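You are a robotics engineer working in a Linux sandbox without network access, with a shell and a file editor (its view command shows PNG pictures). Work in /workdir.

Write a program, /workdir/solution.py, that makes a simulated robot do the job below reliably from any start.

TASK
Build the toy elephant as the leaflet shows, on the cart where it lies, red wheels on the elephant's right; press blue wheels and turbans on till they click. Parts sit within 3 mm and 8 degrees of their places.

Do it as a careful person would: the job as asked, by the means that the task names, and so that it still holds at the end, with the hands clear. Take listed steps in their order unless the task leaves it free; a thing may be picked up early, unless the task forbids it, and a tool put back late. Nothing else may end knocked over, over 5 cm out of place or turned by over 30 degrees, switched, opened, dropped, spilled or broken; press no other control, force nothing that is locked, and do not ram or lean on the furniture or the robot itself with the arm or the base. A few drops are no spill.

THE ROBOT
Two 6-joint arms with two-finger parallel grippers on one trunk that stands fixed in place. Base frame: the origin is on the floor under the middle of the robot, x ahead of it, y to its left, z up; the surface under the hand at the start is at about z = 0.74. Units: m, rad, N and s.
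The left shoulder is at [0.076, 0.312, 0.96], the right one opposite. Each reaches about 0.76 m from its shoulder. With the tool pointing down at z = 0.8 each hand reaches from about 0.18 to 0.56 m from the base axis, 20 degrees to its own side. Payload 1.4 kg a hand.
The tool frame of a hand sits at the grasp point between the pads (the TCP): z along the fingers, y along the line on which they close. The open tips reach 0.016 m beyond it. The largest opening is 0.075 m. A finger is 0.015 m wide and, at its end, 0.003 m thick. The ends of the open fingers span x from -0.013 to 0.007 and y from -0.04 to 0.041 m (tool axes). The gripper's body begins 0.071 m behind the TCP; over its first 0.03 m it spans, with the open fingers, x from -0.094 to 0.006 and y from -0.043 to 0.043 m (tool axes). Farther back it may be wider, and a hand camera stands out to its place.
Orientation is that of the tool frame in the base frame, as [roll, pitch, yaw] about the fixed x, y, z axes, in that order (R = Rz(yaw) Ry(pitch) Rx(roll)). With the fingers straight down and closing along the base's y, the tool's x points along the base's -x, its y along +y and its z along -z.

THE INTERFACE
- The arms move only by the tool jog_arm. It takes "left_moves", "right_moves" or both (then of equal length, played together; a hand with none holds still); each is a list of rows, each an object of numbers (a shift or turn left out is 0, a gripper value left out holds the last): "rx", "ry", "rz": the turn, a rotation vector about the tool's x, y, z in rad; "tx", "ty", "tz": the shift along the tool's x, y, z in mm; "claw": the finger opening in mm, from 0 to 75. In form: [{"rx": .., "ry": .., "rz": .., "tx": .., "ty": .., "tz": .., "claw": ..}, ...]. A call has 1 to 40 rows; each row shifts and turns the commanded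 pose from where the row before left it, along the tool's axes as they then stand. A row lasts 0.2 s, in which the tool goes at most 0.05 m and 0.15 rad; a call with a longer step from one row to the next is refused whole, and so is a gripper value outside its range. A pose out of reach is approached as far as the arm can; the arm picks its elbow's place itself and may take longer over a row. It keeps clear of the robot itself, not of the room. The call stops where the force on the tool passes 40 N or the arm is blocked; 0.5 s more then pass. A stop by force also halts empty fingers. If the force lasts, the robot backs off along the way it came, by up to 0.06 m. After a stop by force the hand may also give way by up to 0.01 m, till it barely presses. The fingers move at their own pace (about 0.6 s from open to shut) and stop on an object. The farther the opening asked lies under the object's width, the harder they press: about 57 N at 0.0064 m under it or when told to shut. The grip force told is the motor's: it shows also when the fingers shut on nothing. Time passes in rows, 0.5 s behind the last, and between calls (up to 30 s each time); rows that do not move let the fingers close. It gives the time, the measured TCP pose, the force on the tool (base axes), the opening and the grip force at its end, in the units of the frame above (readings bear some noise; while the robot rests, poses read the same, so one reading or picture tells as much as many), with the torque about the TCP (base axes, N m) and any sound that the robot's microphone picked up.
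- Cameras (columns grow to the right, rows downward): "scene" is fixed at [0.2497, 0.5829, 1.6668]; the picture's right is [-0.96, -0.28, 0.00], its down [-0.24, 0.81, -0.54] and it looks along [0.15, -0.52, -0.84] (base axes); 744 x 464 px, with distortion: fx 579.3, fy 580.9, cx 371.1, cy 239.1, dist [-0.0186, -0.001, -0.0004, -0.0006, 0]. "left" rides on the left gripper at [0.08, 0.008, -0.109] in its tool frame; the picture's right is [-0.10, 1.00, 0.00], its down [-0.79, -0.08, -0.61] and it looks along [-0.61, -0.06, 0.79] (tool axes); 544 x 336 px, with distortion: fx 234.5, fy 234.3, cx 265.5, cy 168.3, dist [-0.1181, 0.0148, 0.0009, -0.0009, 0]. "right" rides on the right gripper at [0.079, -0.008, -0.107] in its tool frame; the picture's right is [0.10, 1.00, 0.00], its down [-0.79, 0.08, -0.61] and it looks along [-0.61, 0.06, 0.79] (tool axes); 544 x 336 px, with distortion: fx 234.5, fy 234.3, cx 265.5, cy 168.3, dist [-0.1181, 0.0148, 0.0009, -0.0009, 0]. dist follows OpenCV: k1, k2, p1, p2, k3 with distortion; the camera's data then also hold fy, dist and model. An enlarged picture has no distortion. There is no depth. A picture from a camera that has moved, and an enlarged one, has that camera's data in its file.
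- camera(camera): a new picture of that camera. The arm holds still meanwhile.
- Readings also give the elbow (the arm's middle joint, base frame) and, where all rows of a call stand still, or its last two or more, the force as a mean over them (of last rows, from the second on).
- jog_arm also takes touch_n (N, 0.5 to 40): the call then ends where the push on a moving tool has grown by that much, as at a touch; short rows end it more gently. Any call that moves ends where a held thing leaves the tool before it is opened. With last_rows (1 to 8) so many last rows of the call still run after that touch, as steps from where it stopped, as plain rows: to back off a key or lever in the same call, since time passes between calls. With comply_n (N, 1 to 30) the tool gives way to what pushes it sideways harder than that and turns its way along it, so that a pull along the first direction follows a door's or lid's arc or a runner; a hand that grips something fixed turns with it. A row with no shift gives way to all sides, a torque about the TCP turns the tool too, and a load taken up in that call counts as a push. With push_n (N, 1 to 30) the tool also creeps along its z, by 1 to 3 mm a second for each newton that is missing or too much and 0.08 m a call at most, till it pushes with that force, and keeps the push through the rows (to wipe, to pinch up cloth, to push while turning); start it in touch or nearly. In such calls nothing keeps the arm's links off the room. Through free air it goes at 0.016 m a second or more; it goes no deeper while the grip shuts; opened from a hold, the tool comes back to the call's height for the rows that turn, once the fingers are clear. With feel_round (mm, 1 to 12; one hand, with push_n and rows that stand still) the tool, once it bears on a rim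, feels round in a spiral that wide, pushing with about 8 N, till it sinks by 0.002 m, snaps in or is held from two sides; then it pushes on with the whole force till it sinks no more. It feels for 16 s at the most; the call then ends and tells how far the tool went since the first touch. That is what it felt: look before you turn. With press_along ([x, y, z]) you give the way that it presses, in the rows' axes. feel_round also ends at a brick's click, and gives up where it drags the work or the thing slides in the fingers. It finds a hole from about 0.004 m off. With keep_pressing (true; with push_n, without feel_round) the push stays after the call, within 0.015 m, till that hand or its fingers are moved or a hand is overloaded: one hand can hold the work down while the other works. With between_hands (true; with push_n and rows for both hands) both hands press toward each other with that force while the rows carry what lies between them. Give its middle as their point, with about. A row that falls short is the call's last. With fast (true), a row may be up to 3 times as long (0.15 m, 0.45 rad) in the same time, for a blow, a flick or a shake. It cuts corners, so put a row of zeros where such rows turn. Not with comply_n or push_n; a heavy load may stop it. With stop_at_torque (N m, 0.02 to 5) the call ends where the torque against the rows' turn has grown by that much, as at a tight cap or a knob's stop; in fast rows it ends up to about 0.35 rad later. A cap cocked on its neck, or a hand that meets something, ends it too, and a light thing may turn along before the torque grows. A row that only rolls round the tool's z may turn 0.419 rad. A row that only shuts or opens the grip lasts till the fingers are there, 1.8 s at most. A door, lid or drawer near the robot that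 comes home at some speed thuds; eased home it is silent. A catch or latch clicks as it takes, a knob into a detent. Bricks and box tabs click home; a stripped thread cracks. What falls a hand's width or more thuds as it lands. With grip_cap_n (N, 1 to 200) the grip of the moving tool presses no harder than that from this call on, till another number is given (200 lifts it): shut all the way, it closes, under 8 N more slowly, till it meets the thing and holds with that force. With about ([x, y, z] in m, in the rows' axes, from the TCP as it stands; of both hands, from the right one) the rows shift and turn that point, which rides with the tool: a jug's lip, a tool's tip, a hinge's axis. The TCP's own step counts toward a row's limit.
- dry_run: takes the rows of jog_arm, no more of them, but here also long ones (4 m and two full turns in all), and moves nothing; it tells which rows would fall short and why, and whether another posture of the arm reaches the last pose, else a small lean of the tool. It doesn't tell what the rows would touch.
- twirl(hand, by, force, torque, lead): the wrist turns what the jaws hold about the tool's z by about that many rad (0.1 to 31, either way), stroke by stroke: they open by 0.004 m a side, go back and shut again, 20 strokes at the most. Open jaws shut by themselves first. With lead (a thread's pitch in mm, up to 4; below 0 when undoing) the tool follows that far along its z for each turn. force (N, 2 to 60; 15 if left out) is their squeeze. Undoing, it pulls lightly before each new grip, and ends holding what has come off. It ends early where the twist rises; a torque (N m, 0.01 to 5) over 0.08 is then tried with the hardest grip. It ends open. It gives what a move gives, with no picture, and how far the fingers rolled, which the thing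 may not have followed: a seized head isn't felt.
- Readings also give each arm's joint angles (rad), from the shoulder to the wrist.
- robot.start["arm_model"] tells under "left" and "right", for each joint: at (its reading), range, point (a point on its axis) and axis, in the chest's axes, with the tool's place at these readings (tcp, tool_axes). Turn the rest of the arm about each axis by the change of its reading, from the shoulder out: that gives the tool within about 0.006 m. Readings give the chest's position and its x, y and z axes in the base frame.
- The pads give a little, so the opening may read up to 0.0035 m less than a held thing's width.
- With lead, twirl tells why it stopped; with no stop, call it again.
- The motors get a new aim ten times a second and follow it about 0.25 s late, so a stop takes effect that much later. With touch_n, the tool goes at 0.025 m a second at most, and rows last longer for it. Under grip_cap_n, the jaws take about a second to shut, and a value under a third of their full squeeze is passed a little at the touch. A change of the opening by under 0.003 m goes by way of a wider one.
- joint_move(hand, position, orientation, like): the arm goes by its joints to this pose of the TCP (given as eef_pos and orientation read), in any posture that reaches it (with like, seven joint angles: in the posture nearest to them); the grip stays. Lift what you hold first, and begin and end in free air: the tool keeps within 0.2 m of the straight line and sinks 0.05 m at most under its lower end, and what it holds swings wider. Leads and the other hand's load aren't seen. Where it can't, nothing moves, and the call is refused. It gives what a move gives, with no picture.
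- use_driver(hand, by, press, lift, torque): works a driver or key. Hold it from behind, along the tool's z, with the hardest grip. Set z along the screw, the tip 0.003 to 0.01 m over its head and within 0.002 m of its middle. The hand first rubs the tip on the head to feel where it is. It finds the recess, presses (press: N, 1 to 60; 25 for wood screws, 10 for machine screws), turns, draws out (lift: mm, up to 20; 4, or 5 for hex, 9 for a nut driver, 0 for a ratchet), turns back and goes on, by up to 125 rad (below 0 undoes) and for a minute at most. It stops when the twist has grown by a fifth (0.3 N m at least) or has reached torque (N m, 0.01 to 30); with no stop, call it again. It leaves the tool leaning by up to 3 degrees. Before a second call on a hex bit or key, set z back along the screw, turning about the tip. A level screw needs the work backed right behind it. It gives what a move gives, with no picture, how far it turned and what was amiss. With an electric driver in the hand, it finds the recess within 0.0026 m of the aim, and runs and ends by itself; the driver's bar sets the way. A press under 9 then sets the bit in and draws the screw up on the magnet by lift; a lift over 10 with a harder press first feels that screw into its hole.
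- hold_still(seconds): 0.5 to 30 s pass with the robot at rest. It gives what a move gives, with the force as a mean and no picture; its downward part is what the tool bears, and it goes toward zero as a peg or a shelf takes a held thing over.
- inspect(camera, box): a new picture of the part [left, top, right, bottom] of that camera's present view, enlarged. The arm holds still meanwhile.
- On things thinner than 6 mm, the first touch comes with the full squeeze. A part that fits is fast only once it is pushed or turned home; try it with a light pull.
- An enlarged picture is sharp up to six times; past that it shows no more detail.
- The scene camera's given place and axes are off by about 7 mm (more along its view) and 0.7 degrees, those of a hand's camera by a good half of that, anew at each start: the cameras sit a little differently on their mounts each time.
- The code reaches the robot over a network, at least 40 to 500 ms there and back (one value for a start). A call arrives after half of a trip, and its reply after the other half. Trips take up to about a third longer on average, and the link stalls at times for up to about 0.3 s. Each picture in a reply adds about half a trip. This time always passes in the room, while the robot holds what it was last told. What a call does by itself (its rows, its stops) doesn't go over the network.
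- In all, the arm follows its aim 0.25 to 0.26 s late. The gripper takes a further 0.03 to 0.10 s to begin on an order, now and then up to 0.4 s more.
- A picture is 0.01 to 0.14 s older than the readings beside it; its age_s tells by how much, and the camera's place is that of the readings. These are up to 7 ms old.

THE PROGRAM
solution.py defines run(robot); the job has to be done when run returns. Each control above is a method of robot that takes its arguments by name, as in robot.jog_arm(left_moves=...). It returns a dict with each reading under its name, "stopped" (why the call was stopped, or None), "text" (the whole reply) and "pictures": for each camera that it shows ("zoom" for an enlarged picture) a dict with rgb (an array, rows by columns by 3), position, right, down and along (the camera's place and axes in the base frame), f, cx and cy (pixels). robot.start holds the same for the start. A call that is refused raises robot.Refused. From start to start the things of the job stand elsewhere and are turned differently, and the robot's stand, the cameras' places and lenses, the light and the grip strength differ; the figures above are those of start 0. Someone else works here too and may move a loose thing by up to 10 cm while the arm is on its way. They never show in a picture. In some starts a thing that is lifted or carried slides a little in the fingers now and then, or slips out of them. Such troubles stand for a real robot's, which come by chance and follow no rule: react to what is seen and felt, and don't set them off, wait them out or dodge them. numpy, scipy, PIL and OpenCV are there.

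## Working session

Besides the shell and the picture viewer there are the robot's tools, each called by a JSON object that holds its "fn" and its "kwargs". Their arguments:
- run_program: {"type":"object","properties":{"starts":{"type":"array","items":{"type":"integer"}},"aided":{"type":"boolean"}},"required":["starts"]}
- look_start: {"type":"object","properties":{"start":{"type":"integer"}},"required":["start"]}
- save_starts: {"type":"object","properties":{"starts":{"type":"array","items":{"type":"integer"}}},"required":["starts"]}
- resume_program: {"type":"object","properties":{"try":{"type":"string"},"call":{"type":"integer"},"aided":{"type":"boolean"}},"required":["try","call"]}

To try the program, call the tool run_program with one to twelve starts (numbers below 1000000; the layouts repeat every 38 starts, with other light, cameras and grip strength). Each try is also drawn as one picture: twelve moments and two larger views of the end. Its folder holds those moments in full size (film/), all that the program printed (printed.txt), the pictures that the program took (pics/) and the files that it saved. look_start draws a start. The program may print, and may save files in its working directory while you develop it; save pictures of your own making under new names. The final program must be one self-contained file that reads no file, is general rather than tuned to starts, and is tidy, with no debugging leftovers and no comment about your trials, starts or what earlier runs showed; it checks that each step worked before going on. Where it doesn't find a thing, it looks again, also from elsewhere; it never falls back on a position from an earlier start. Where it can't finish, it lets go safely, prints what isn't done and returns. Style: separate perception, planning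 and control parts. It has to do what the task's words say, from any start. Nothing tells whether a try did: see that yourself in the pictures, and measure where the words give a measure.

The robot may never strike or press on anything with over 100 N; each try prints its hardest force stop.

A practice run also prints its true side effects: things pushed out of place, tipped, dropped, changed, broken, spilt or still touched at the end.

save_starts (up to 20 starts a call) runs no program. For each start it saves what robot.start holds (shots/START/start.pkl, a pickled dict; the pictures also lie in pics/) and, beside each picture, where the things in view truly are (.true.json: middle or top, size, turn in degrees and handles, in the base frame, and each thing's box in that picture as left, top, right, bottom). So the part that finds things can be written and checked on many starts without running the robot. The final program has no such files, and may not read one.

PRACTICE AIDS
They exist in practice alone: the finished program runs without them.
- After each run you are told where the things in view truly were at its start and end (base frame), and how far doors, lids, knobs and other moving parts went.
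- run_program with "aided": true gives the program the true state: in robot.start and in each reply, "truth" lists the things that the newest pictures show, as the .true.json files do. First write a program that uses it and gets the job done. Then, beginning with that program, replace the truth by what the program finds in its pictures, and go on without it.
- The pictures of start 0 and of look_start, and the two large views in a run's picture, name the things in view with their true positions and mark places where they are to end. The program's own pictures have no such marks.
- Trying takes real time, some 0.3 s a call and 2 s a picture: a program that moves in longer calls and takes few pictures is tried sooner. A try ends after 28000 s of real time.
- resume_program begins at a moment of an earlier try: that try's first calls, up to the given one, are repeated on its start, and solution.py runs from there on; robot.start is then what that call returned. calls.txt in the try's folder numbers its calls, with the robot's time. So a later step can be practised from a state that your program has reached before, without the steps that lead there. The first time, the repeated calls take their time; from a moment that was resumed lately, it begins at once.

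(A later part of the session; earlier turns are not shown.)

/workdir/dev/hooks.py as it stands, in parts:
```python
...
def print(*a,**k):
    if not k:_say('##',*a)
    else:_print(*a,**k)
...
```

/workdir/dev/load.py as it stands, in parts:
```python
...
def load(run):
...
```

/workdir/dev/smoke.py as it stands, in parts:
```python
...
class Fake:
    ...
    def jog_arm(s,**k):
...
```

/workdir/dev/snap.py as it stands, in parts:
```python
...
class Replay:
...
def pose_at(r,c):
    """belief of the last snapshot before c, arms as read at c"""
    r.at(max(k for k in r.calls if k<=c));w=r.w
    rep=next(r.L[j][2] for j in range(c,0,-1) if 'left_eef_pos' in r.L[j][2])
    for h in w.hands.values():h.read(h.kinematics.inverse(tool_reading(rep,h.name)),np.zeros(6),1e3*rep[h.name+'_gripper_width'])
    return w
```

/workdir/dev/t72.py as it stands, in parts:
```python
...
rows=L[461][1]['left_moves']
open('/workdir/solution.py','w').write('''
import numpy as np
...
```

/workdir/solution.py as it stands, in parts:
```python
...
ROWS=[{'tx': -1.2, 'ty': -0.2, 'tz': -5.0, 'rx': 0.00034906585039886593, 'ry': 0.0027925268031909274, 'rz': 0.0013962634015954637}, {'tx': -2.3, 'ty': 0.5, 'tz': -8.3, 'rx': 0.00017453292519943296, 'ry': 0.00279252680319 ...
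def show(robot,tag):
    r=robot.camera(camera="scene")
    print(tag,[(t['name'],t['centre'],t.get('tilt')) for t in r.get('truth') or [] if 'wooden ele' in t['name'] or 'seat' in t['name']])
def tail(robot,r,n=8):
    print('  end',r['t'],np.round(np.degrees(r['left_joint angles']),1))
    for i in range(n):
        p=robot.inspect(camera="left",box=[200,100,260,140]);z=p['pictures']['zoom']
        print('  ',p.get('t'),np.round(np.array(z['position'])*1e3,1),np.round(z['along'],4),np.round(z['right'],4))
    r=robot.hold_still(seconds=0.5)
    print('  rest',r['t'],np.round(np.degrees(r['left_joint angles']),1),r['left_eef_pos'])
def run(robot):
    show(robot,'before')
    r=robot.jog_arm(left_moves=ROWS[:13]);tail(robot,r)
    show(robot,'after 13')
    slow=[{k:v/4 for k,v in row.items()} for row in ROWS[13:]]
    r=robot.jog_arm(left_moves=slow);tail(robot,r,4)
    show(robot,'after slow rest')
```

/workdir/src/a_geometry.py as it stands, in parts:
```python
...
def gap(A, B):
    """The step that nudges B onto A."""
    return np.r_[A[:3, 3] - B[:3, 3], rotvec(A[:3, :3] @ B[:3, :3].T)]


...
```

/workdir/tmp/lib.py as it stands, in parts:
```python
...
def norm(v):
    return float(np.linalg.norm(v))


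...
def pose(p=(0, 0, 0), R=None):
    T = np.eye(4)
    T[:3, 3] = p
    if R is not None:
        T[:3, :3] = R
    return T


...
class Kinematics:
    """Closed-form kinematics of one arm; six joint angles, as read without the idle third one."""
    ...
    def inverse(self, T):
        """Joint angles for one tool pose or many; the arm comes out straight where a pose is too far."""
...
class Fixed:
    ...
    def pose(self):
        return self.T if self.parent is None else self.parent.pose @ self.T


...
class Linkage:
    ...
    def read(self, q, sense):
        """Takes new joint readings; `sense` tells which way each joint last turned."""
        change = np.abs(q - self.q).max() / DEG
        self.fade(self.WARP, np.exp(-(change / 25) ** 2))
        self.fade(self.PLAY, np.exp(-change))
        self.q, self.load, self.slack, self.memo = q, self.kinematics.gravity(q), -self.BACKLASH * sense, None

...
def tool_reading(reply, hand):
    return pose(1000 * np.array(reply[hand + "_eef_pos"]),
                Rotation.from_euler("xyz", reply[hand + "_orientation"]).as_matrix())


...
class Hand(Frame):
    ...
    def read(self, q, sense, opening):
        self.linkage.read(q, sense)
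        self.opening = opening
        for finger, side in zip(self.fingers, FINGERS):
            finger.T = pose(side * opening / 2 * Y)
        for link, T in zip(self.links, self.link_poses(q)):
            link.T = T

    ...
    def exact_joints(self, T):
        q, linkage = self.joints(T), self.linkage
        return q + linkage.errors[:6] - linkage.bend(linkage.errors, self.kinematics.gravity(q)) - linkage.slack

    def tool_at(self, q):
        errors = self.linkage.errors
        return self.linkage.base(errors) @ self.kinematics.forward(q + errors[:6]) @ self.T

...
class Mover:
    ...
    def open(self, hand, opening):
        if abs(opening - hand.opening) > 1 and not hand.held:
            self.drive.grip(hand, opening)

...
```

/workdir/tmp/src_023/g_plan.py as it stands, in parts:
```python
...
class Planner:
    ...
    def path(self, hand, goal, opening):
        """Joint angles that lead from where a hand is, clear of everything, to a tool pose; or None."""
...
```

```bash
cd /workdir && python - <<'E'
s=open('solution.py').read()
s=s[:s.index('def run')]+'''def run(robot):
    r=robot.jog_arm(left_moves=ROWS);tail(robot,r)
    show(robot,'after all')
    r=robot.jog_arm(right_moves=[{"tz":-3},{}]);tail(robot,r,1)
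'''
open('solution.py','w').write(s)
E
```

```text
(no output)
```

{"fn": "resume_program", "kwargs": {"try": "032_start199", "call": 460, "aided": true}}

```text
start 199: the program ran to its end; ended at 678 s after 14 calls; force stops 0; side effects: toy rider is still touched; picture: runs/034_start199/film.png
truly, at the start (base frame, m): red wheel with axle middle [0.268, 0.28, 0.768], turned -69.0 degrees; red wheel with axle middle [0.348, 0.28, 0.768], turned -69.0 degrees; wooden elephant middle [0.511, 0.308, 0.791], turned -120.0 degrees; elephant ears middle [0.483, -0.107, 0.77], turned -90.0 degrees; red saddle middle [0.514, 0.158, 0.76], turned 89.0 degrees; yellow seat middle [0.19, 0.35, 0.751], turned 85.0 degrees; toy parasol middle [0.492, -0.272, 0.776], turned 44.0 degrees; blue rider middle [0.411, -0.067, 0.764], turned -173.0 degrees; green guard middle [0.283, 0.017, 0.762], turned -33.0 degrees; blue rider middle [0.539, 0.016, 0.764], turned -72.0 degrees; green guard middle [0.411, -0.279, 0.762], turned -161.0 degrees; blue wheel middle [0.268, -0.07, 0.768], turned 180.0 degrees; blue wheel middle [0.348, -0.07, 0.768], turned 180.0 degrees; orange turban middle [0.396, 0.202, 0.748], turned -102.0 degrees; orange turban middle [0.295, -0.231, 0.748], turned -13.0 degrees; pine toy cart middle [0.383, 0.08, 0.776], turned 180.0 degrees
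truly, at the end (base frame, m): red wheel with axle middle [0.462, 0.078, 0.767], turned 0.0 degrees; red wheel with axle middle [0.302, 0.079, 0.767], turned 0.0 degrees; wooden elephant middle [0.367, 0.178, 0.796], turned 171.0 degrees; elephant ears middle [0.336, 0.195, 0.777], turned 76.0 degrees; red saddle middle [0.389, 0.184, 0.771], turned 171.0 degrees; yellow seat middle [0.425, 0.256, 0.751], turned -141.0 degrees; toy parasol middle [0.492, -0.272, 0.776], turned 44.0 degrees; blue rider middle [0.408, 0.08, 0.936], turned 127.0 degrees; green guard middle [0.38, 0.408, 0.762], turned -48.0 degrees; blue rider middle [0.539, 0.016, 0.764], turned -72.0 degrees; green guard middle [0.411, -0.279, 0.762], turned -161.0 degrees; blue wheel middle [0.462, 0.04, 0.767], turned 3.0 degrees; blue wheel middle [0.302, 0.041, 0.767], turned 179.0 degrees; orange turban middle [0.4, 0.206, 0.748], turned -103.0 degrees; orange turban middle [0.295, -0.231, 0.748], turned -13.0 degrees; pine toy cart middle [0.382, 0.08, 0.776], turned 180.0 degrees
  end 673.3 [ 29.3  31.9   0.   72.1  71.5  73.8 -60.4]
   None [ 427.8  199.1 1019.5] [-0.1118 -0.807  -0.5798] [ 0.9932 -0.1094 -0.0392]
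   None [ 427.9  199.2 1019.6] [-0.1117 -0.8071 -0.5798] [ 0.9932 -0.1094 -0.039 ]
   None [ 427.9  199.2 1019.6] [-0.1116 -0.8071 -0.5797] [ 0.9932 -0.1094 -0.039 ]
   None [ 427.9  199.2 1019.6] [-0.1116 -0.8071 -0.5797] [ 0.9932 -0.1094 -0.0389]
   None [ 427.9  199.2 1019.6] [-0.1116 -0.8072 -0.5797] [ 0.9932 -0.1094 -0.0389]
   None [ 427.9  199.2 1019.6] [-0.1116 -0.8072 -0.5797] [ 0.9932 -0.1094 -0.0388]
   None [ 427.9  199.2 1019.6] [-0.1115 -0.8072 -0.5797] [ 0.9932 -0.1094 -0.0388]
   None [ 427.9  199.2 1019.6] [-0.1115 -0.8072 -0.5796] [ 0.9932 -0.1094 -0.0388]
  rest 675.5 [ 29.2  31.9   0.   71.9  71.5  73.8 -60.5] [0.4131, 0.0912, 0.9389]
after all [('wooden elephant', [0.367, 0.178, 0.796], 154), ('yellow seat', [0.425, 0.256, 0.751], 0)]
  end 676.6 [ 29.2  31.8   0.   71.9  71.5  73.8 -60.5]
   None [ 428.   199.2 1019.8] [-0.1111 -0.8074 -0.5794] [ 0.9932 -0.1093 -0.0382]
  rest 677.9 [ 29.2  31.8   0.   71.9  71.5  73.8 -60.5] [0.4133, 0.0912, 0.9391]
```

```bash
cd /workdir && python - <<'E'
s=open('solution.py').read()
s=s[:s.index('def run')].replace("or 'seat' in t['name']]","or 'seat' in t['name'] or ('rider' in t['name'] and t['centre'][2]>.85)]")+'''def run(robot):
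    r=robot.jog_arm(left_moves=ROWS[:13])
    for i in range(13,19):
        r=robot.jog_arm(left_moves=[{k:v/4 for k,v in ROWS[i].items()}]*4)
        print(np.round(np.degrees(r['left_joint angles']),1),r['left_eef_pos'])
        show(robot,'after %d'%(i+1))
'''
open('solution.py','w').write(s)
E
```

```text
(no output)
```

{"fn": "resume_program", "kwargs": {"try": "032_start199", "call": 460, "aided": true}}

```text
start 199: the program ran to its end; ended at 681 s after 13 calls; force stops 0; side effects: toy rider is still touched; picture: runs/035_start199/film.png
truly, at the start (base frame, m): red wheel with axle middle [0.268, 0.28, 0.768], turned -69.0 degrees; red wheel with axle middle [0.348, 0.28, 0.768], turned -69.0 degrees; wooden elephant middle [0.511, 0.308, 0.791], turned -120.0 degrees; elephant ears middle [0.483, -0.107, 0.77], turned -90.0 degrees; red saddle middle [0.514, 0.158, 0.76], turned 89.0 degrees; yellow seat middle [0.19, 0.35, 0.751], turned 85.0 degrees; toy parasol middle [0.492, -0.272, 0.776], turned 44.0 degrees; blue rider middle [0.411, -0.067, 0.764], turned -173.0 degrees; green guard middle [0.283, 0.017, 0.762], turned -33.0 degrees; blue rider middle [0.539, 0.016, 0.764], turned -72.0 degrees; green guard middle [0.411, -0.279, 0.762], turned -161.0 degrees; blue wheel middle [0.268, -0.07, 0.768], turned 180.0 degrees; blue wheel middle [0.348, -0.07, 0.768], turned 180.0 degrees; orange turban middle [0.396, 0.202, 0.748], turned -102.0 degrees; orange turban middle [0.295, -0.231, 0.748], turned -13.0 degrees; pine toy cart middle [0.383, 0.08, 0.776], turned 180.0 degrees
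truly, at the end (base frame, m): red wheel with axle middle [0.462, 0.078, 0.767], turned 0.0 degrees; red wheel with axle middle [0.302, 0.079, 0.767], turned 0.0 degrees; wooden elephant middle [0.361, 0.08, 0.839], turned 180.0 degrees; elephant ears middle [0.332, 0.081, 0.866], turned -90.0 degrees; red saddle middle [0.386, 0.08, 0.862], turned 180.0 degrees; yellow seat middle [0.386, 0.08, 0.893], turned 180.0 degrees; toy parasol middle [0.492, -0.272, 0.776], turned 44.0 degrees; blue rider middle [0.411, 0.077, 0.94], turned 127.0 degrees; green guard middle [0.38, 0.408, 0.762], turned -48.0 degrees; blue rider middle [0.539, 0.016, 0.764], turned -72.0 degrees; green guard middle [0.411, -0.279, 0.762], turned -161.0 degrees; blue wheel middle [0.462, 0.04, 0.767], turned 3.0 degrees; orange turban middle [0.396, 0.202, 0.748], turned -102.0 degrees; orange turban middle [0.295, -0.231, 0.748], turned -13.0 degrees; pine toy cart middle [0.382, 0.08, 0.776], turned 180.0 degrees; gilt spire middle [0.223, -0.48, 0.76], turned -90.0 degrees
[ 35.5  48.4   0.   44.4  80.   75.  -54. ] [0.4376, 0.0202, 0.9379]
after 14 [('wooden elephant', [0.361, 0.08, 0.839], 0), ('yellow seat', [0.386, 0.08, 0.893], 0), ('blue rider', [0.428, 0.01, 0.931], 1)]
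[ 33.3  42.8   0.   52.7  77.5  74.5 -56.2] [0.4351, 0.0427, 0.9448]
after 15 [('wooden elephant', [0.361, 0.08, 0.839], 0), ('yellow seat', [0.386, 0.08, 0.893], 0), ('blue rider', [0.429, 0.031, 0.941], 1)]
[ 31.7  38.8   0.   59.6  75.4  73.9 -57.7] [0.4285, 0.0606, 0.9442]
after 16 [('wooden elephant', [0.361, 0.08, 0.839], 0), ('yellow seat', [0.386, 0.08, 0.893], 0), ('blue rider', [0.423, 0.049, 0.941], 0)]
[ 30.5  35.7   0.   64.7  73.7  73.9 -58.8] [0.4238, 0.0738, 0.9441]
after 17 [('wooden elephant', [0.361, 0.08, 0.839], 0), ('yellow seat', [0.386, 0.08, 0.893], 0), ('blue rider', [0.418, 0.062, 0.941], 1)]
[ 30.   33.6   0.   68.   72.7  73.9 -59.5] [0.4191, 0.0817, 0.9437]
after 18 [('wooden elephant', [0.361, 0.08, 0.839], 0), ('yellow seat', [0.386, 0.08, 0.893], 0), ('blue rider', [0.414, 0.07, 0.941], 1)]
[ 29.5  32.2   0.   70.5  72.   73.9 -59.9] [0.4151, 0.0879, 0.9432]
after 19 [('wooden elephant', [0.361, 0.08, 0.839], 0), ('yellow seat', [0.386, 0.08, 0.893], 0), ('blue rider', [0.411, 0.077, 0.94], 1)]
```

```bash
cd /workdir && python - <<'E'
s=open('solution.py').read()
s=s[:s.index('def run')]+'''def run(robot):
    r=robot.jog_arm(left_moves=ROWS[:12]+[{k:v/2 for k,v in row.items()} for row in ROWS[12:] for _ in range(2)])
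    print(np.round(np.degrees(r['left_joint angles']),1),r['left_eef_pos'])
    robot.hold_still(seconds=1)
    show(robot,'after')
'''
open('solution.py','w').write(s)
E
sed -n 125,188p src/a_geometry.py
```

```text
    def __init__(self, hand):
        self.side = SIDE[hand]
        self.base = np.array([60.0, 300 * self.side, 960])

    def chain(self, q):
        """Tool pose, a point on each joint's axis, and the axes."""
        s = self.side
        R1 = rz(-s * q[0])
        shoulder = self.base + 20 * R1[:, 0]
        elbow = shoulder + self.UPPER * (R1 @ ry(q[1]))[:, 2]
        pitch = q[1] + q[2] - np.pi / 2
        fore = elbow + self.FORE * (R1 @ ry(pitch - self.FORE_BEND))[:, 0]
        R4 = R1 @ ry(pitch + q[3])
        wrist = fore + self.WRIST * R4[:, 0]
        R = R4 @ rz(s * (q[4] - np.pi / 2)) @ rx(-s * q[5]) @ self.FLANGE
        T = pose(wrist + self.REACH * R[:, 2] + self.OFFSET * R[:, 0], R)
        points = np.array([self.base, shoulder, elbow, fore, wrist, wrist])
        axes = np.array([-s * Z, R1[:, 1], R1[:, 1], R1[:, 1], s * R4[:, 2], -s * R[:, 2]])
        return T, points, axes

    def forward(self, q):
        return self.chain(q)[0]

    def jacobian(self, q):
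        T, points, axes = self.chain(q)
        return np.vstack([np.cross(axes, T[:3, 3] - points).T, axes.T])

    def gravity(self, q):
        """The torque (N m) that the arm's own weight puts on each joint."""
        T, points, axes = self.chain(q)
        centres = np.array([points[1:3].mean(0), points[2:4].mean(0), *(points[4] + np.outer((0, 35, 85), T[:3, 2]))])
        weights = np.outer((1.47, 0.98, 0.47, 0.4, 0.5), -9.81e-3 * Z)
        return np.array([axes[j] @ np.cross(centres - points[j], weights)[max(j - 1, 0):].sum(0) for j in range(6)])

    def inverse(self, T):
        """Joint angles for one tool pose or many; the arm comes out straight where a pose is too far."""
        s = self.side
        w = T[..., :3, 3] - self.REACH * T[..., :3, 2] - self.OFFSET * T[..., :3, 0] - self.base
        yaw = np.arctan2(w[..., 1], w[..., 0])
        cos, sin = np.cos(yaw)[..., None], np.sin(yaw)[..., None]
        ahead, aside = cos * T[..., 0, :3] + sin * T[..., 1, :3], cos * T[..., 1, :3] - sin * T[..., 0, :3]
        pitch = np.arctan2(-T[..., 2, 2], ahead[..., 2])
        swing = np.arcsin(np.clip(aside[..., 2], -1, 1))
        roll = np.arctan2(aside[..., 0], aside[..., 1])
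        r = np.hypot(w[..., 0], w[..., 1]) - 20 - self.WRIST * np.cos(pitch)
        h = w[..., 2] + self.WRIST * np.sin(pitch)
        bend = np.arccos(np.clip((r * r + h * h - self.UPPER ** 2 - self.FORE ** 2) / (2 * self.UPPER * self.FORE), -1, 1))
        shoulder = np.arctan2(r, h) - np.arctan2(self.FORE * np.sin(bend), self.UPPER + self.FORE * np.cos(bend))
        elbow = bend + self.FORE_BEND
        wrist = wrap(pitch - shoulder - elbow + np.pi / 2)
        return np.stack([-s * yaw, shoulder, elbow, wrist, np.pi / 2 + s * swing, -s * roll], -1)

    def margin(self, q):
        """How far the joints stay inside their ranges; below 0 the pose is out of reach."""
        return np.minimum(q - self.LOW, self.HIGH - q).min(-1)

    def limited(self, q, margin):
        return np.clip(q, self.LOW + margin, self.HIGH - margin)

    def sweep(self, q, other):
        """About how far the fastest point of the hand travels between two sets of joint angles."""
        motion = self.jacobian((q + other) / 2) @ (other - q)
        return norm(motion[:3]) + 140 * norm(motion[3:])
```

{"fn": "resume_program", "kwargs": {"try": "032_start199", "call": 460, "aided": true}}

```text
start 199: the program ran to its end; ended at 677 s after 3 calls; force stops 0; side effects: toy rider is still touched; picture: runs/036_start199/film.png
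truly, at the start (base frame, m): red wheel with axle middle [0.268, 0.28, 0.768], turned -69.0 degrees; red wheel with axle middle [0.348, 0.28, 0.768], turned -69.0 degrees; wooden elephant middle [0.511, 0.308, 0.791], turned -120.0 degrees; elephant ears middle [0.483, -0.107, 0.77], turned -90.0 degrees; red saddle middle [0.514, 0.158, 0.76], turned 89.0 degrees; yellow seat middle [0.19, 0.35, 0.751], turned 85.0 degrees; toy parasol middle [0.492, -0.272, 0.776], turned 44.0 degrees; blue rider middle [0.411, -0.067, 0.764], turned -173.0 degrees; green guard middle [0.283, 0.017, 0.762], turned -33.0 degrees; blue rider middle [0.539, 0.016, 0.764], turned -72.0 degrees; green guard middle [0.411, -0.279, 0.762], turned -161.0 degrees; blue wheel middle [0.268, -0.07, 0.768], turned 180.0 degrees; blue wheel middle [0.348, -0.07, 0.768], turned 180.0 degrees; orange turban middle [0.396, 0.202, 0.748], turned -102.0 degrees; orange turban middle [0.295, -0.231, 0.748], turned -13.0 degrees; pine toy cart middle [0.383, 0.08, 0.776], turned 180.0 degrees
truly, at the end (base frame, m): red wheel with axle middle [0.462, 0.078, 0.767], turned 0.0 degrees; red wheel with axle middle [0.302, 0.079, 0.767], turned 0.0 degrees; wooden elephant middle [0.361, 0.08, 0.839], turned 180.0 degrees; elephant ears middle [0.332, 0.081, 0.866], turned -90.0 degrees; red saddle middle [0.386, 0.08, 0.862], turned 180.0 degrees; yellow seat middle [0.386, 0.08, 0.893], turned -173.0 degrees; toy parasol middle [0.492, -0.272, 0.776], turned 44.0 degrees; blue rider middle [0.41, 0.079, 0.94], turned 127.0 degrees; green guard middle [0.38, 0.408, 0.762], turned -48.0 degrees; blue rider middle [0.539, 0.016, 0.764], turned -72.0 degrees; green guard middle [0.411, -0.279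, 0.762], turned -161.0 degrees; blue wheel middle [0.462, 0.04, 0.767], turned 3.0 degrees; orange turban middle [0.396, 0.202, 0.748], turned -102.0 degrees; orange turban middle [0.295, -0.231, 0.748], turned -13.0 degrees; pine toy cart middle [0.382, 0.08, 0.776], turned 180.0 degrees; gilt spire middle [0.223, -0.48, 0.76], turned -90.0 degrees
[ 29.2  31.8   0.   71.2  71.9  73.6 -60.6] [0.4148, 0.0903, 0.9426]
after [('wooden elephant', [0.361, 0.08, 0.839], 0), ('yellow seat', [0.386, 0.08, 0.893], 0), ('blue rider', [0.41, 0.079, 0.94], 0)]
```

```bash
cd /workdir && ls runs/034_start199/film runs/036_start199/film; cat runs/036_start199/calls.txt | tail -4; cd dev; cat > t73.py <<'E'
from snap import *
np.set_printoptions(precision=1,suppress=True,linewidth=200)
L,P=load('032_start199')
k=Kinematics('left')
T=tool_reading(L[0][2],'left')
def step(row): return pose([row.get(x,0) for x in('tx','ty','tz')],rot(np.array([row.get(x,0) for x in('rx','ry','rz')],float)))
for c in range(1,470):
    n,kw,r=L[c]
    if n!='jog_arm':continue
    for i,row in enumerate(kw.get('left_moves',[])):
        T=T@step(row)
        if c==461:print('   ',i+1,T[:3,3],np.degrees(k.inverse(T)))
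    if c>445:print(c,T[:3,3],np.array(r['left_eef_pos'])*1e3-T[:3,3],np.degrees(k.inverse(tool_reading(r,'left'))-k.inverse(T)))
E
python t73.py
```

```text
runs/034_start199/film:
00_668s.png
01_668s.png
02_668s.png
03_676s.png
04_676s.png
05_676s.png
06_676s.png
07_676s.png
08_676s.png
09_678s.png
10_678s.png
11_678s.png

runs/036_start199/film:
00_668s.png
01_668s.png
02_668s.png
03_677s.png
04_677s.png
05_677s.png
06_677s.png
07_677s.png
08_677s.png
09_677s.png
10_677s.png
11_677s.png
460 668.4 s inspect
461 675.1 s jog_arm
462 676.6 s hold_still
463 676.7 s camera
447 [391.   86.9 926.4] [-0.5  1.2 -3.8] [-0.1  0.1  0.7 -0.6  0.1  0. ]
448 [391.6  87.1 939.1] [-0.3  0.9 -4.4] [-0.   0.5  0.1 -0.   0.3  0.1]
449 [413.8 -55.6 809.5] [ 0.6 -0.7  4.5] [-0.1 -0.6  0.1  0.  -0.2  0. ]
450 [413.8 -55.6 809.5] [ 0.5 -0.2  3.9] [-0.1 -0.6  0.3 -0.1 -0.2  0. ]
454 [413.3 -56.5 788.3] [ 0.1 -0.3  3.5] [ 0.1 -0.4  0.   0.2  0.1 -0.2]
455 [413.7 -56.  762.8] [ 0.2 -1.3  4.6] [ 0.1 -0.5 -0.1  0.2 -0.1 -0.2]
456 [415.2 -56.9 765. ] [-0.5 -0.2  1.7] [-0.  -0.4  0.3 -0.1 -0.2  0. ]
458 [415.2 -56.9 765. ] [-0.2 -0.3  1.2] [-0.  -0.2  0.   0.1 -0.2 -0.1]
459 [417.2 -58.6 796.6] [-1.8  2.1 -6.5] [-0.   0.4  0.6 -0.5  0.   0.1]
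    1 [416.8 -58.8 801.8] [45.8 55.6 62.8 45.8 95.8 14.4]
    2 [416.7 -58.5 810.4] [45.8 55.2 61.7 47.6 95.8 14.4]
    3 [416.5 -57.8 823.3] [45.7 54.4 60.1 50.1 95.7 14.4]
    4 [415.4 -56.  842.8] [45.6 53.3 57.7 54.  95.5 14.3]
    5 [417.6 -50.7 858.6] [44.9 53.2 54.2 58.2 93.7  8.6]
    6 [420.2 -44.6 863.9] [44.1 54.3 50.8 61.7 91.3  0.9]
    7 [423.7 -39.4 874.5] [43.2 54.8 47.4 65.2 88.9 -6.8]
    8 [427.1 -34.4 885.4] [ 42.4  55.4  43.9  68.8  86.4 -14.6]
    9 [430.6 -29.6 896.2] [ 41.6  55.9  40.4  72.4  84.  -22.3]
    10 [433.7 -25.1 906.9] [ 40.7  56.4  37.   75.9  81.6 -30. ]
    11 [436.4 -21.  917.6] [ 39.9  56.9  33.5  79.5  79.2 -37.7]
    12 [438.9 -17.2 928.1] [ 39.1  57.5  30.   83.1  76.8 -45.5]
    13 [439.7  -6.7 940.6] [ 37.8  55.1  31.4  84.6  74.9 -51.7]
    14 [440.   18.6 945.3] [ 35.3  48.4  42.8  80.6  74.5 -54.2]
    15 [434.7  43.2 947.1] [ 33.1  42.5  52.8  77.6  74.1 -56.5]
    16 [428.6  61.  947.1] [ 31.6  38.3  59.7  75.5  73.8 -58. ]
    17 [423.2  73.5 946.4] [ 30.5  35.4  64.6  73.9  73.6 -59.1]
    18 [418.9  82.3 945.7] [ 29.8  33.4  68.   72.9  73.4 -59.9]
    19 [415.6  88.4 944.9] [ 29.2  32.   70.4  72.2  73.3 -60.4]
    20 [414.8  89.9 944.7] [ 29.1  31.6  71.   72.   73.3 -60.6]
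    21 [414.8  89.9 944.7] [ 29.1  31.6  71.   72.   73.3 -60.6]
461 [414.8  89.9 944.7] [ -6.4   4.  -11.1] [ 0.1 -0.1  2.7 -0.9  0.3  0.3]
464 [414.8  89.9 944.7] [-2.2  1.6 -6.2] [ 0.1 -0.   1.5 -0.9  0.3  0.3]
468 [414.8  89.6 936.7] [1.  0.2 0.3] [-0.1  0.3 -0.5  0.2  0.1  0.3]
469 [414.5  89.9 936.2] [-0.1  0.6 -1.2] [-0.   0.3 -0.3  0.3  0.1  0.2]
```

```bash
cd /workdir/dev; cat > t74.py <<'E'
from snap import *
import os
np.set_printoptions(precision=1,suppress=True,linewidth=200)
def step(row): return pose([row.get(x,0) for x in('tx','ty','tz')],rot(np.array([row.get(x,0) for x in('rx','ry','rz')],float)))
D=[]
for d in sorted(glob.glob('/workdir/runs/'+sys.argv[1]+'*')):
    run=os.path.basename(d);L,P=load(run)
    for h in('left','right'):
        k=Kinematics(h);T=tool_reading(L[0][2],h);tp=0
        for c in range(1,len(L)):
            n,kw,r=L[c]
            if n!='jog_arm':continue
            if r['stopped'] or 'out of reach' in r['text']:break
            rows=kw.get(h+'_moves',[])
            Q=[k.inverse(T)];Xs=[T]
            for row in rows:
                T=T@step(row);Q.append(k.inverse(T));Xs.append(T)
            if any('tx' in x for x in rows):
                R=tool_reading(r,h)
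                D.append(dict(run=run,c=c,h=h,Q=np.degrees(Q),X=np.array(Xs),e=np.degrees(k.inverse(R)-Q[-1]),ex=gap(R,T),isrun=rows[-1]=={},F=r[h+'_contact_force'],t=r['t']))
pickle.dump(D,open('/workdir/tmp/D.pkl','wb'))
R=[d for d in D if d['isrun']]
print(len(D),len(R),np.percentile([norm(d['ex'][:3]) for d in R],[50,90,99,100]))
for d in sorted(R,key=lambda d:-norm(d['ex'][:3]))[:30]:
    print(d['run'][-3:],d['c'],d['h'][0],len(d['Q']),'ex',d['ex'][:3],'e',d['e'],'last8',d['Q'][-1]-d['Q'][max(-9,-len(d['Q']))],'minJ3',d['Q'][:,2].min().round(),d['Q'][-1,2].round())
E
python t74.py 032
```

```text
5194 979 [ 2.2  3.8  7.9 14.8]
204 328 l 8 ex [ -6.9   3.6 -12.7] e [-0.2  1.  -0.   1.9 -0.8  0. ] last8 [  1.6  -1.4  12.3 -17.4   4.2  -1.3] minJ3 98.0 110.0
204 859 l 26 ex [ 3.8  1.5 13. ] e [-0.2 -0.3 -2.   1.1  0.  -0.1] last8 [  7.4  28.6 -41.7   7.5   4.    7.7] minJ3 29.0 29.0
197 283 l 25 ex [ -4.2   4.5 -12.1] e [-0.1  1.3 -0.4  1.5 -0.9  0. ] last8 [  9.3  -2.7  15.9 -10.6   4.2   8.7] minJ3 60.0 78.0
199 461 l 22 ex [ -6.4   4.  -11.1] e [ 0.1 -0.1  2.7 -0.9  0.3  0.3] last8 [ -8.7 -23.5  39.5 -12.6  -1.6  -8.9] minJ3 30.0 71.0
194 388 l 10 ex [ -0.6   4.2 -10.6] e [-0.1  0.8  0.4 -0.1  1.2 -0.2] last8 [  9.9  -8.   18.1 -15.9  -0.4  16.2] minJ3 36.0 54.0
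204 332 l 6 ex [-6.3  4.4 -8.1] e [-0.3  0.4 -0.1  2.3 -0.8  0.1] last8 [ 0.7  1.3  5.5 -8.8  1.7 -0.4] minJ3 107.0 113.0
207 327 l 25 ex [ -1.1   3.9 -10. ] e [-0.2  1.  -0.   0.6  0.7 -0.4] last8 [ 11.1 -12.8  26.7 -24.5   1.6  14.6] minJ3 28.0 54.0
199 769 l 35 ex [-3.3  8.8 -4.9] e [-0.2 -0.1  1.   0.7  0.3  0.1] last8 [  8.7   6.2  -2.3  -7.6   6.  -16.7] minJ3 92.0 92.0
194 94 l 19 ex [-5.1 -4.2 -5.7] e [ 0.2  0.3  0.2  1.3 -0.6 -0.3] last8 [-1.7  0.8  2.2 -1.1  9.7 12.6] minJ3 64.0 68.0
197 310 r 10 ex [-1.3 -4.  -6.8] e [-0.1  0.2  0.5  0.2  1.  -0.5] last8 [  7.8  19.8 -24.4  -0.6   1.1   8.8] minJ3 81.0 81.0
193 311 l 23 ex [-1.6  3.  -7.1] e [-0.3  0.5  0.8 -0.4 -0.2 -0.1] last8 [14.  -2.3  8.  -5.9  2.2 10.5] minJ3 61.0 77.0
204 324 l 23 ex [-5.2  2.7 -5.3] e [-0.2  0.6 -0.6  2.2 -0.6 -0.1] last8 [15.2 -0.3  5.1 -2.7 10.  13. ] minJ3 62.0 102.0
195 311 l 6 ex [-0.3  1.2 -7.4] e [-0.1  1.1 -0.3  0.4 -0.1 -0.4] last8 [ 3.4 -0.4  1.4 -2.   0.2  3.4] minJ3 57.0 58.0
196 608 l 27 ex [ 0.9 -0.9  7. ] e [-0.1 -0.6 -0.1  0.4 -0.2  0.4] last8 [10.2  3.7 -0.8 -7.9 15.2 -6.9] minJ3 52.0 52.0
207 632 l 19 ex [ 0.6 -1.   6.7] e [-0.  -0.7 -0.   0.3 -0.2 -0.3] last8 [  7.2  21.  -30.4   8.1   2.9   2.8] minJ3 63.0 64.0
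197 265 l 17 ex [ 1.5 -1.6  6.3] e [ 0.  -0.1 -1.   0.8 -0.3  0.1] last8 [-2.9  0.2 -3.7  2.7 10.  -1.8] minJ3 59.0 63.0
197 424 r 23 ex [-2.1  1.1 -6.2] e [ 0.1  1.1 -0.7  0.7 -0.4 -0.2] last8 [ -5.3  -4.4  14.5 -14.4   2.6   7.2] minJ3 29.0 50.0
198 170 r 12 ex [-2.  -3.9 -4.4] e [-0.2  0.2  0.4  0.5 -0.2 -0.4] last8 [14.7 -1.6 -5.8 -2.4  7.4 14.7] minJ3 117.0 117.0
196 721 l 18 ex [ 2.6 -0.6  5.5] e [-0.2 -0.2 -0.6  0.4  0.   0.2] last8 [  3.9   5.3  15.4 -28.7  -0.5  -2.3] minJ3 30.0 62.0
207 206 l 14 ex [-0.8  0.8 -5.9] e [-0.2  0.5  0.3 -0.2 -0.5 -0. ] last8 [14.  -5.5 -7.  15.5 26.4  1.3] minJ3 62.0 62.0
207 86 l 14 ex [ 2.1 -0.6  5.4] e [ 0.  -0.1 -1.2  1.  -0.3 -0.2] last8 [  7.3  14.4 -23.7  14.5   1.8   7.4] minJ3 63.0 66.0
190 341 l 21 ex [-3.3  3.  -3.3] e [-0.3  0.2  0.2  0.7 -0.5 -0.5] last8 [15.7  0.7  4.4 -2.5  7.8 15.1] minJ3 72.0 102.0
207 547 r 33 ex [0.6 2.3 4.8] e [ 0.2 -0.4 -0.4  0.3 -0.1 -0.1] last8 [-1.7  5.3 -2.6 -1.5  3.3 18.8] minJ3 64.0 67.0
207 434 l 21 ex [-0.7  2.2 -4.8] e [-0.3  0.5 -0.1  0.4 -0.4 -0.3] last8 [10.3  3.7 -9.1  4.8  4.7  9.1] minJ3 59.0 65.0
196 732 l 28 ex [ 0.2 -0.2  5.3] e [ 0.1 -0.5 -0.4  0.8  0.5  0.1] last8 [ -0.6   2.2  20.8 -23.8  -1.6  -1.8] minJ3 44.0 68.0
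194 372 l 28 ex [ 1.2 -1.   5. ] e [ 0.1 -0.3 -0.6  0.8  0.1  0.6] last8 [-11.2   0.8   4.6 -13.5  -1.3  -9. ] minJ3 63.0 82.0
198 652 l 26 ex [ 3.1 -0.1  4.1] e [-0.4 -0.2 -0.6  0.4 -0.2 -0.6] last8 [  4.1  11.7   0.3 -11.6  -0.1   3.9] minJ3 63.0 64.0
194 797 l 33 ex [1.9 0.8 4.6] e [-0.1 -0.4 -0.4  0.8  0.2 -0.3] last8 [  2.5   1.6   8.3 -18.5  -1.5  17.5] minJ3 31.0 88.0
191 186 r 33 ex [-0.3  2.1  4.5] e [ 0.3 -0.5 -0.3  0.6  0.2  0.1] last8 [-2.2  2.2  3.1 -3.7  0.4 18.6] minJ3 77.0 89.0
204 112 l 15 ex [-1.4  1.7 -4.5] e [-0.1  0.7 -0.7  0.8 -0.1 -0.4] last8 [  4.6 -13.7  34.5 -43.1   2.3   4. ] minJ3 33.0 76.0
```

```bash
cd /workdir/dev; cat > t75.py <<'E'
import pickle,numpy as np
np.set_printoptions(precision=2,suppress=True,linewidth=220)
D=pickle.load(open('/workdir/tmp/D.pkl','rb'))
R=[d for d in D if d['isrun'] and len(d['Q'])>9]
for d in sorted(R,key=lambda d:-np.abs(np.diff(d['Q'][-10:,2])).max())[:26]:
    print(d['run'][-3:],d['c'],d['h'][0],'e',d['e'][1:4].round(1),'J3 %3.0f'%d['Q'][-1,2],np.diff(d['Q'][-13:,2]).round(1),'J2',np.diff(d['Q'][-10:,1]).round(1)[:5],d['F'])
E
python t75.py
```

```text
195 220 l e [ 0.5 -0.2  0.5] J3 120 [ -8.2 -12.5  15.3  24.8  20.8  13.2   5.2   3.7   2.6   1.8   0.4   0. ] J2 [-12.4 -10.4  -6.3  -1.5  -1.1] [1.4, 0.8, -0.9]
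197 410 r e [-0.2 -0.8  1.1] J3  92 [-12.9  -7.8  18.5  17.8  14.    5.8   1.8   1.3   0.9   0.7   0.    0. ] J2 [-7.2 -5.7 -0.7  2.1  0.9] [0.1, -0.4, 1.1]
191 611 l e [ 0.4 -0.3  0.2] J3  77 [-5.7 -5.7 -5.8 -1.3 14.8 11.2  7.9  5.4  3.8  2.7  0.1  0. ] J2 [-0.8 -9.4 -7.3 -5.1 -3.6] [1.8, -1.6, 1.2]
198 175 l e [ 0.4 -0.6  0.5] J3 131 [-0.8 -1.2  7.1 14.7 11.8  7.7  4.6  3.2  2.3  1.6  0.2  0. ] J2 [-6.4 -5.1 -2.9 -1.2 -0.8] [0.7, 0.1, -1.5]
196 525 l e [ 0.4 -0.4  0.1] J3  80 [-3.4 -3.2 -3.2 -0.4 14.4 12.   8.4  5.9  4.1  2.9  0.5  0. ] J2 [-1.9 -9.1 -7.9 -5.5 -3.9] [1.2, -2.2, 1.0]
191 766 r e [ 0.6 -0.5  0.5] J3  56 [ -0.6  -7.5 -13.5 -13.6 -13.7 -10.9  11.4   7.4   5.2   3.6   0.3   0. ] J2 [ 8.5  8.5  6.8 -5.7 -3.3] [0.3, 3.0, 0.5]
198 87 l e [-0.4  0.3 -0.2] J3  60 [ -5.4  -8.1 -12.1 -12.1  -9.9  -5.2  -3.7  -2.5  -1.8  -1.3  -0.2   0. ] J2 [5.2 4.2 2.9 2.  1.4] [-2.5, 0.7, 0.3]
207 354 r e [-0.4  0.2 -0.2] J3  54 [  0.1   0.4   0.2  -0.1 -11.9  -9.1  -6.4  -4.5  -3.1  -2.2  -1.3   0. ] J2 [0.3 6.4 5.1 3.6 2.5] [-2.9, -0.1, -0.5]
207 609 l e [ 0.5 -0.4  0.6] J3  70 [-7.5 -7.5 -7.6 -7.9  8.  11.7  8.1  5.6  3.9  2.8  1.1  0. ] J2 [ 2.4 -4.9 -5.9 -4.1 -2.8] [2.6, -1.2, 0.8]
207 86 l e [-0.1 -1.2  1. ] J3  66 [ -2.6  -3.9  -5.8  -8.7 -11.5  -8.4  -5.9  -0.7   1.8   0.9   0.1   0. ] J2 [3.2 5.4 4.2 3.  1.2] [0.2, -0.5, 0.9]
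199 461 l e [-0.1  2.7 -0.9] J3  71 [-3.4 -3.5 -3.5  1.4 11.4 10.   7.   4.9  3.4  2.4  0.6  0. ] J2 [-2.3 -6.8 -5.9 -4.1 -2.9] [0.3, -0.3, -2.3]
207 632 l e [-0.7 -0.   0.3] J3  64 [ -2.5  -2.5  -2.5  -2.5  -5.9 -11.1  -7.8  -5.4  -1.4   0.8   0.4   0. ] J2 [4.7 5.5 5.7 4.  2.8] [-2.7, 3.2, -0.3]
199 755 l e [-0.4  0.1  0.1] J3 133 [11.  11.  11.  11.   0.7 -1.8 -1.  -0.6 -0.5 -0.3 -0.2  0. ] J2 [-5.7  3.5  3.8  2.7  1.9] [-0.8, -2.2, -0.2]
198 582 r e [ 0.5 -0.2  0.1] J3  67 [-1.6 -1.7 -1.6 -1.7 -1.7 -1.6 10.9  7.4  5.2  3.6  1.6  0. ] J2 [-0.5 -0.5 -0.5 -5.1 -3.6] [3.7, 3.1, 0.7]
199 135 l e [-0.4 -0.4  0.8] J3 123 [ 8.2  6.5  5.9  8.   7.3 10.7  7.5  2.8  0.5  0.3  0.1  0. ] J2 [-3.8 -3.1 -4.9 -3.4 -0. ] [-0.5, 0.5, 0.8]
204 578 l e [ 0.8 -0.8  0.7] J3  58 [ -2.3  -2.3  -2.3  -9.8 -10.7 -10.6  -8.3  -5.8   2.1   2.6   1.7   0. ] J2 [6.3 7.  7.  5.5 3.8] [1.6, -0.1, 0.3]
192 220 l e [-0.3  0.  -0.1] J3  67 [ -3.1  -4.7  -7.  -10.4  -8.9  -6.   -4.2  -3.   -2.   -1.5  -0.7   0. ] J2 [4.3 5.3 3.9 2.8 1.9] [-2.9, 1.0, -0.1]
192 77 l e [-0.5  0.4 -0.3] J3  70 [ -3.6  -7.9 -10.1 -10.1  -9.5  -7.2  -5.   -3.6  -2.5  -1.7  -0.4   0. ] J2 [3.1 5.8 5.6 3.9 2.7] [-2.9, 0.5, -0.6]
207 462 l e [-0.2 -0.2  0.5] J3 136 [10.2 10.2 10.1 10.1  4.4  3.1  2.2  1.5  1.1  0.7  0.3  0. ] J2 [-2.8  1.5  0.7  0.5  0.3] [0.5, -0.2, 0.2]
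204 859 l e [-0.3 -2.   1.1] J3  29 [ -3.8  -3.8  -3.8  -8.5 -10.1 -10.1  -7.7  -5.4  -3.9  -2.7  -1.7   0. ] J2 [6.2 6.9 6.9 5.3 3.7] [4.1, -0.4, 1.1]
196 779 r e [-0.5  0.3 -0. ] J3  51 [-3.2 -4.5 -4.5 -4.5 -8.9 -9.9 -7.  -4.9 -3.4 -2.3 -0.6  0. ] J2 [1.5 5.2 6.4 4.5 3.1] [-0.6, -2.2, -0.8]
196 194 r e [-0.9  1.1 -0.4] J3  65 [-2.  -3.  -4.4 -6.6 -9.9 -7.5 -5.3 -3.7 -2.6 -1.8 -0.2  0. ] J2 [3.  4.5 5.4 3.8 2.7] [-1.9, -1.0, 0.6]
192 170 l e [ 0.2 -0.1  0.1] J3 123 [2.7 4.  6.  9.  9.8 6.9 4.8 3.4 2.4 1.7 0.8 0. ] J2 [-5.7 -4.1 -2.9 -2.  -1.4] [1.3, -0.1, -0.4]
195 943 l e [ 0.4 -0.3  0.4] J3 108 [3.  3.  3.  3.  2.9 9.8 7.8 5.5 3.9 2.7 1.8 0. ] J2 [-2.  -2.  -4.9 -3.9 -2.7] [-0.1, -1.5, -0.4]
192 217 r e [-0.2 -0.   0.2] J3  63 [-4.3 -6.5 -9.6 -9.6 -9.6 -8.5 -5.9 -4.1 -2.9 -2.  -0.5  0. ] J2 [5.7 5.6 5.  3.5 2.4] [-2.2, -0.7, -0.3]
195 260 r e [ 0.1 -0.5  0.6] J3  63 [-1.9 -2.8 -4.3 -6.4 -9.5 -7.6 -5.3 -3.7 -2.7 -1.8 -0.2  0. ] J2 [2.8 4.2 5.4 3.8 2.7] [3.1, 0.0, 0.5]
```

```bash
cd /workdir; sed -n '/^class Linkage/,/^class [A-KM-Z]/p' src/*.py | head -50; sed -n 115,125p src/a_geometry.py; cd dev; cat > t76.py <<'E'
from snap import *
import os
np.set_printoptions(precision=1,suppress=True,linewidth=200)
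for d in sorted(glob.glob('/workdir/runs/032*')):
    r=Replay(os.path.basename(d));w=pose_at(r,460);out=[]
    for h in w.hands.values():
        for q in ([40,55,40,76,79,-37],[30,32,72,72,74,-60],[30,10,130,30,90,0]):
            T=h.tool_at(np.radians(q));out.append(gap(T,h.tool_at(h.exact_joints(T)))[:3])
    print(d[-3:],*out)
E
python t76.py
```

```text
class Linkage:
    """The end of an arm: where its joints are read to be, corrected by the errors being estimated.

    These are, six numbers each: the joints' offsets, the pose of the arm's base, the joints' give under load,
    their warp, which changes from one posture to another, and their play, which changes with every move.
    """

    LIKELY = np.r_[np.zeros(9), np.array([0, -0.85, 0, 0, 0.04, 0.03, 0.3, 0.4, 0]) * DEG, np.zeros(12)]
    SPREAD = np.r_[np.array([0.6, 0.6, 0.7, 2.3, 1.6, 2.5]) * DEG, 9, 3, 3,
                   np.array([0.25, 0.35, 0.1, 0, 0.02, 0.08, 0.15, 0.2, 0,
                             0.02, 0.03, 0.04, 0.1, 0.1, 0.1, 0.06, 0.03, 0.04, 0.07, 0.07, 0.07]) * DEG]
    WARP, PLAY = np.arange(18, 24), np.arange(24, 30)
    BACKLASH = np.array([0.11, 0.02, 0, 0.02, 0.03, 0.04]) * DEG
    DROOP = np.array([0, 0, 0, 0.08, 0.1, 0]) * DEG

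    def __init__(self, belief, kinematics):
        self.belief, self.kinematics = belief, kinematics
        self.errors, self.slots = self.LIKELY.copy(), belief.enrol(self, np.diag(self.SPREAD ** 2))
        self.q, self.load, self.slack, self.memo = np.zeros(6), np.zeros(6), np.zeros(6), None

    def read(self, q, sense):
        """Takes new joint readings; `sense` tells which way each joint last turned."""
        change = np.abs(q - self.q).max() / DEG
        self.fade(self.WARP, np.exp(-(change / 25) ** 2))
        self.fade(self.PLAY, np.exp(-change))
        self.q, self.load, self.slack, self.memo = q, self.kinematics.gravity(q), -self.BACKLASH * sense, None

    def fade(self, which, kept):
        slots, P = self.slots.start + which, self.belief.P
        self.errors[which] *= kept
        P[slots] *= kept
        P[:, slots] *= kept
        P[slots, slots] += (1 - kept ** 2) * self.SPREAD[which] ** 2

    def loosen(self):
        """Allows for an unusual warp in the present posture."""
        slots = self.slots.start + self.WARP
        self.belief.P[slots, slots] += 6 * self.SPREAD[self.WARP] ** 2

    def base(self, errors):
        return shifted(turn(errors[9:12], self.kinematics.base), errors[6:9])

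    def bend(self, errors, load):
        return errors[:6] + errors[12:18] * load + errors[self.WARP] + errors[self.PLAY] + self.DROOP * np.tanh(load / 0.05)

    def evaluate(self, errors):
        if self.memo is None or not np.array_equal(self.memo[0], errors):
            q, base = self.q + self.slack + self.bend(errors, self.load), self.base(errors)
            T, J = base @ self.kinematics.forward(q), both_turned(base[:3, :3]) @ self.kinematics.jacobian(q)
            self.memo = errors.copy(), T, np.hstack([J, carry(T[:3, 3] - self.kinematics.base), J * self.load, J, J])


class Kinematics:
    """Closed-form kinematics of one arm; six joint angles, as read without the idle third one."""

    LOW = np.array([-2.583, -1.535, 0.45, -1.535, 0.035, -2.059])
    HIGH = np.array([3.019, 2.059, 3.054, 1.535, 3.106, 2.059])
    UPPER, FORE, FORE_BEND = 264.0, np.hypot(245, 60), np.arctan2(60, 245)
    WRIST, REACH, OFFSET = 74.0, 166.3, 44.0
    FLANGE = np.array([[0, 0, 1.0], [0, 1, 0], [-1, 0, 0]])

190 [-0.8  1.2 -4.6] [-0.6  0.9 -3.2] [-1.5  0.9 -1.4] [-1.1 -1.7 -4. ] [-1.1 -1.3 -2.9] [-2.1 -1.3 -1.3]
191 [-0.7  1.3 -4.6] [-0.4  0.9 -3.1] [-1.5  1.  -1.2] [-1.3 -1.6 -5.8] [-1.2 -1.2 -4.1] [-2.4 -1.4 -2. ]
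192 [-1.4  1.7 -4.4] [-1.4  1.4 -3.3] [-2.6  1.5 -1.6] [-1.1 -1.5 -4.8] [-0.9 -1.1 -3.4] [-2.  -1.2 -1.5]
193 [-0.5  0.9 -4.1] [-0.3  0.6 -2.7] [-1.1  0.5 -1.1] [-0.2 -0.7 -4.9] [ 0.2 -0.3 -3.1] [-0.6 -0.2 -1.1]
194 [-0.9  2.  -6.3] [-1.   1.6 -4.6] [-2.3  1.6 -2.2] [-1.  -1.4 -4.9] [-0.9 -1.1 -3.4] [-1.7 -1.1 -1.5]
195 [-1.1  1.5 -4.2] [-1.   1.1 -2.9] [-2.   1.2 -1.3] [-1.5 -1.3 -3.8] [-1.6 -1.2 -3.1] [-2.7 -1.3 -1.8]
196 [-1.1  1.5 -5.9] [-0.9  1.1 -4.1] [-2.   1.2 -1.9] [-0.6 -1.1 -4.8] [-0.3 -0.8 -3.2] [-1.2 -0.8 -1.3]
197 [-0.7  1.2 -6.1] [-0.4  0.8 -4.1] [-1.5  0.8 -1.7] [-1.2 -2.  -3.6] [-1.5 -1.7 -2.9] [-2.8 -1.7 -1.6]
198 [-0.6  1.4 -4.6] [-0.3  1.1 -3. ] [-1.3  1.  -1.2] [-0.5 -1.4 -4.6] [-0.3 -1.1 -3.1] [-1.3 -1.  -1.3]
199 [-1.3  1.7 -4.1] [-1.2  1.4 -3.1] [-2.4  1.4 -1.6] [-1.2 -1.6 -5. ] [-1.2 -1.3 -3.7] [-2.3 -1.3 -1.8]
204 [-0.5  1.3 -5.4] [-0.3  1.  -3.7] [-1.2  1.  -1.6] [-0.8 -1.1 -4.4] [-0.5 -0.7 -2.9] [-1.3 -0.5 -1.1]
207 [-1.1  1.6 -4.6] [-1.   1.3 -3.3] [-2.1  1.3 -1.5] [-0.8 -1.3 -4.4] [-0.6 -0.9 -3. ] [-1.5 -0.9 -1.2]
```

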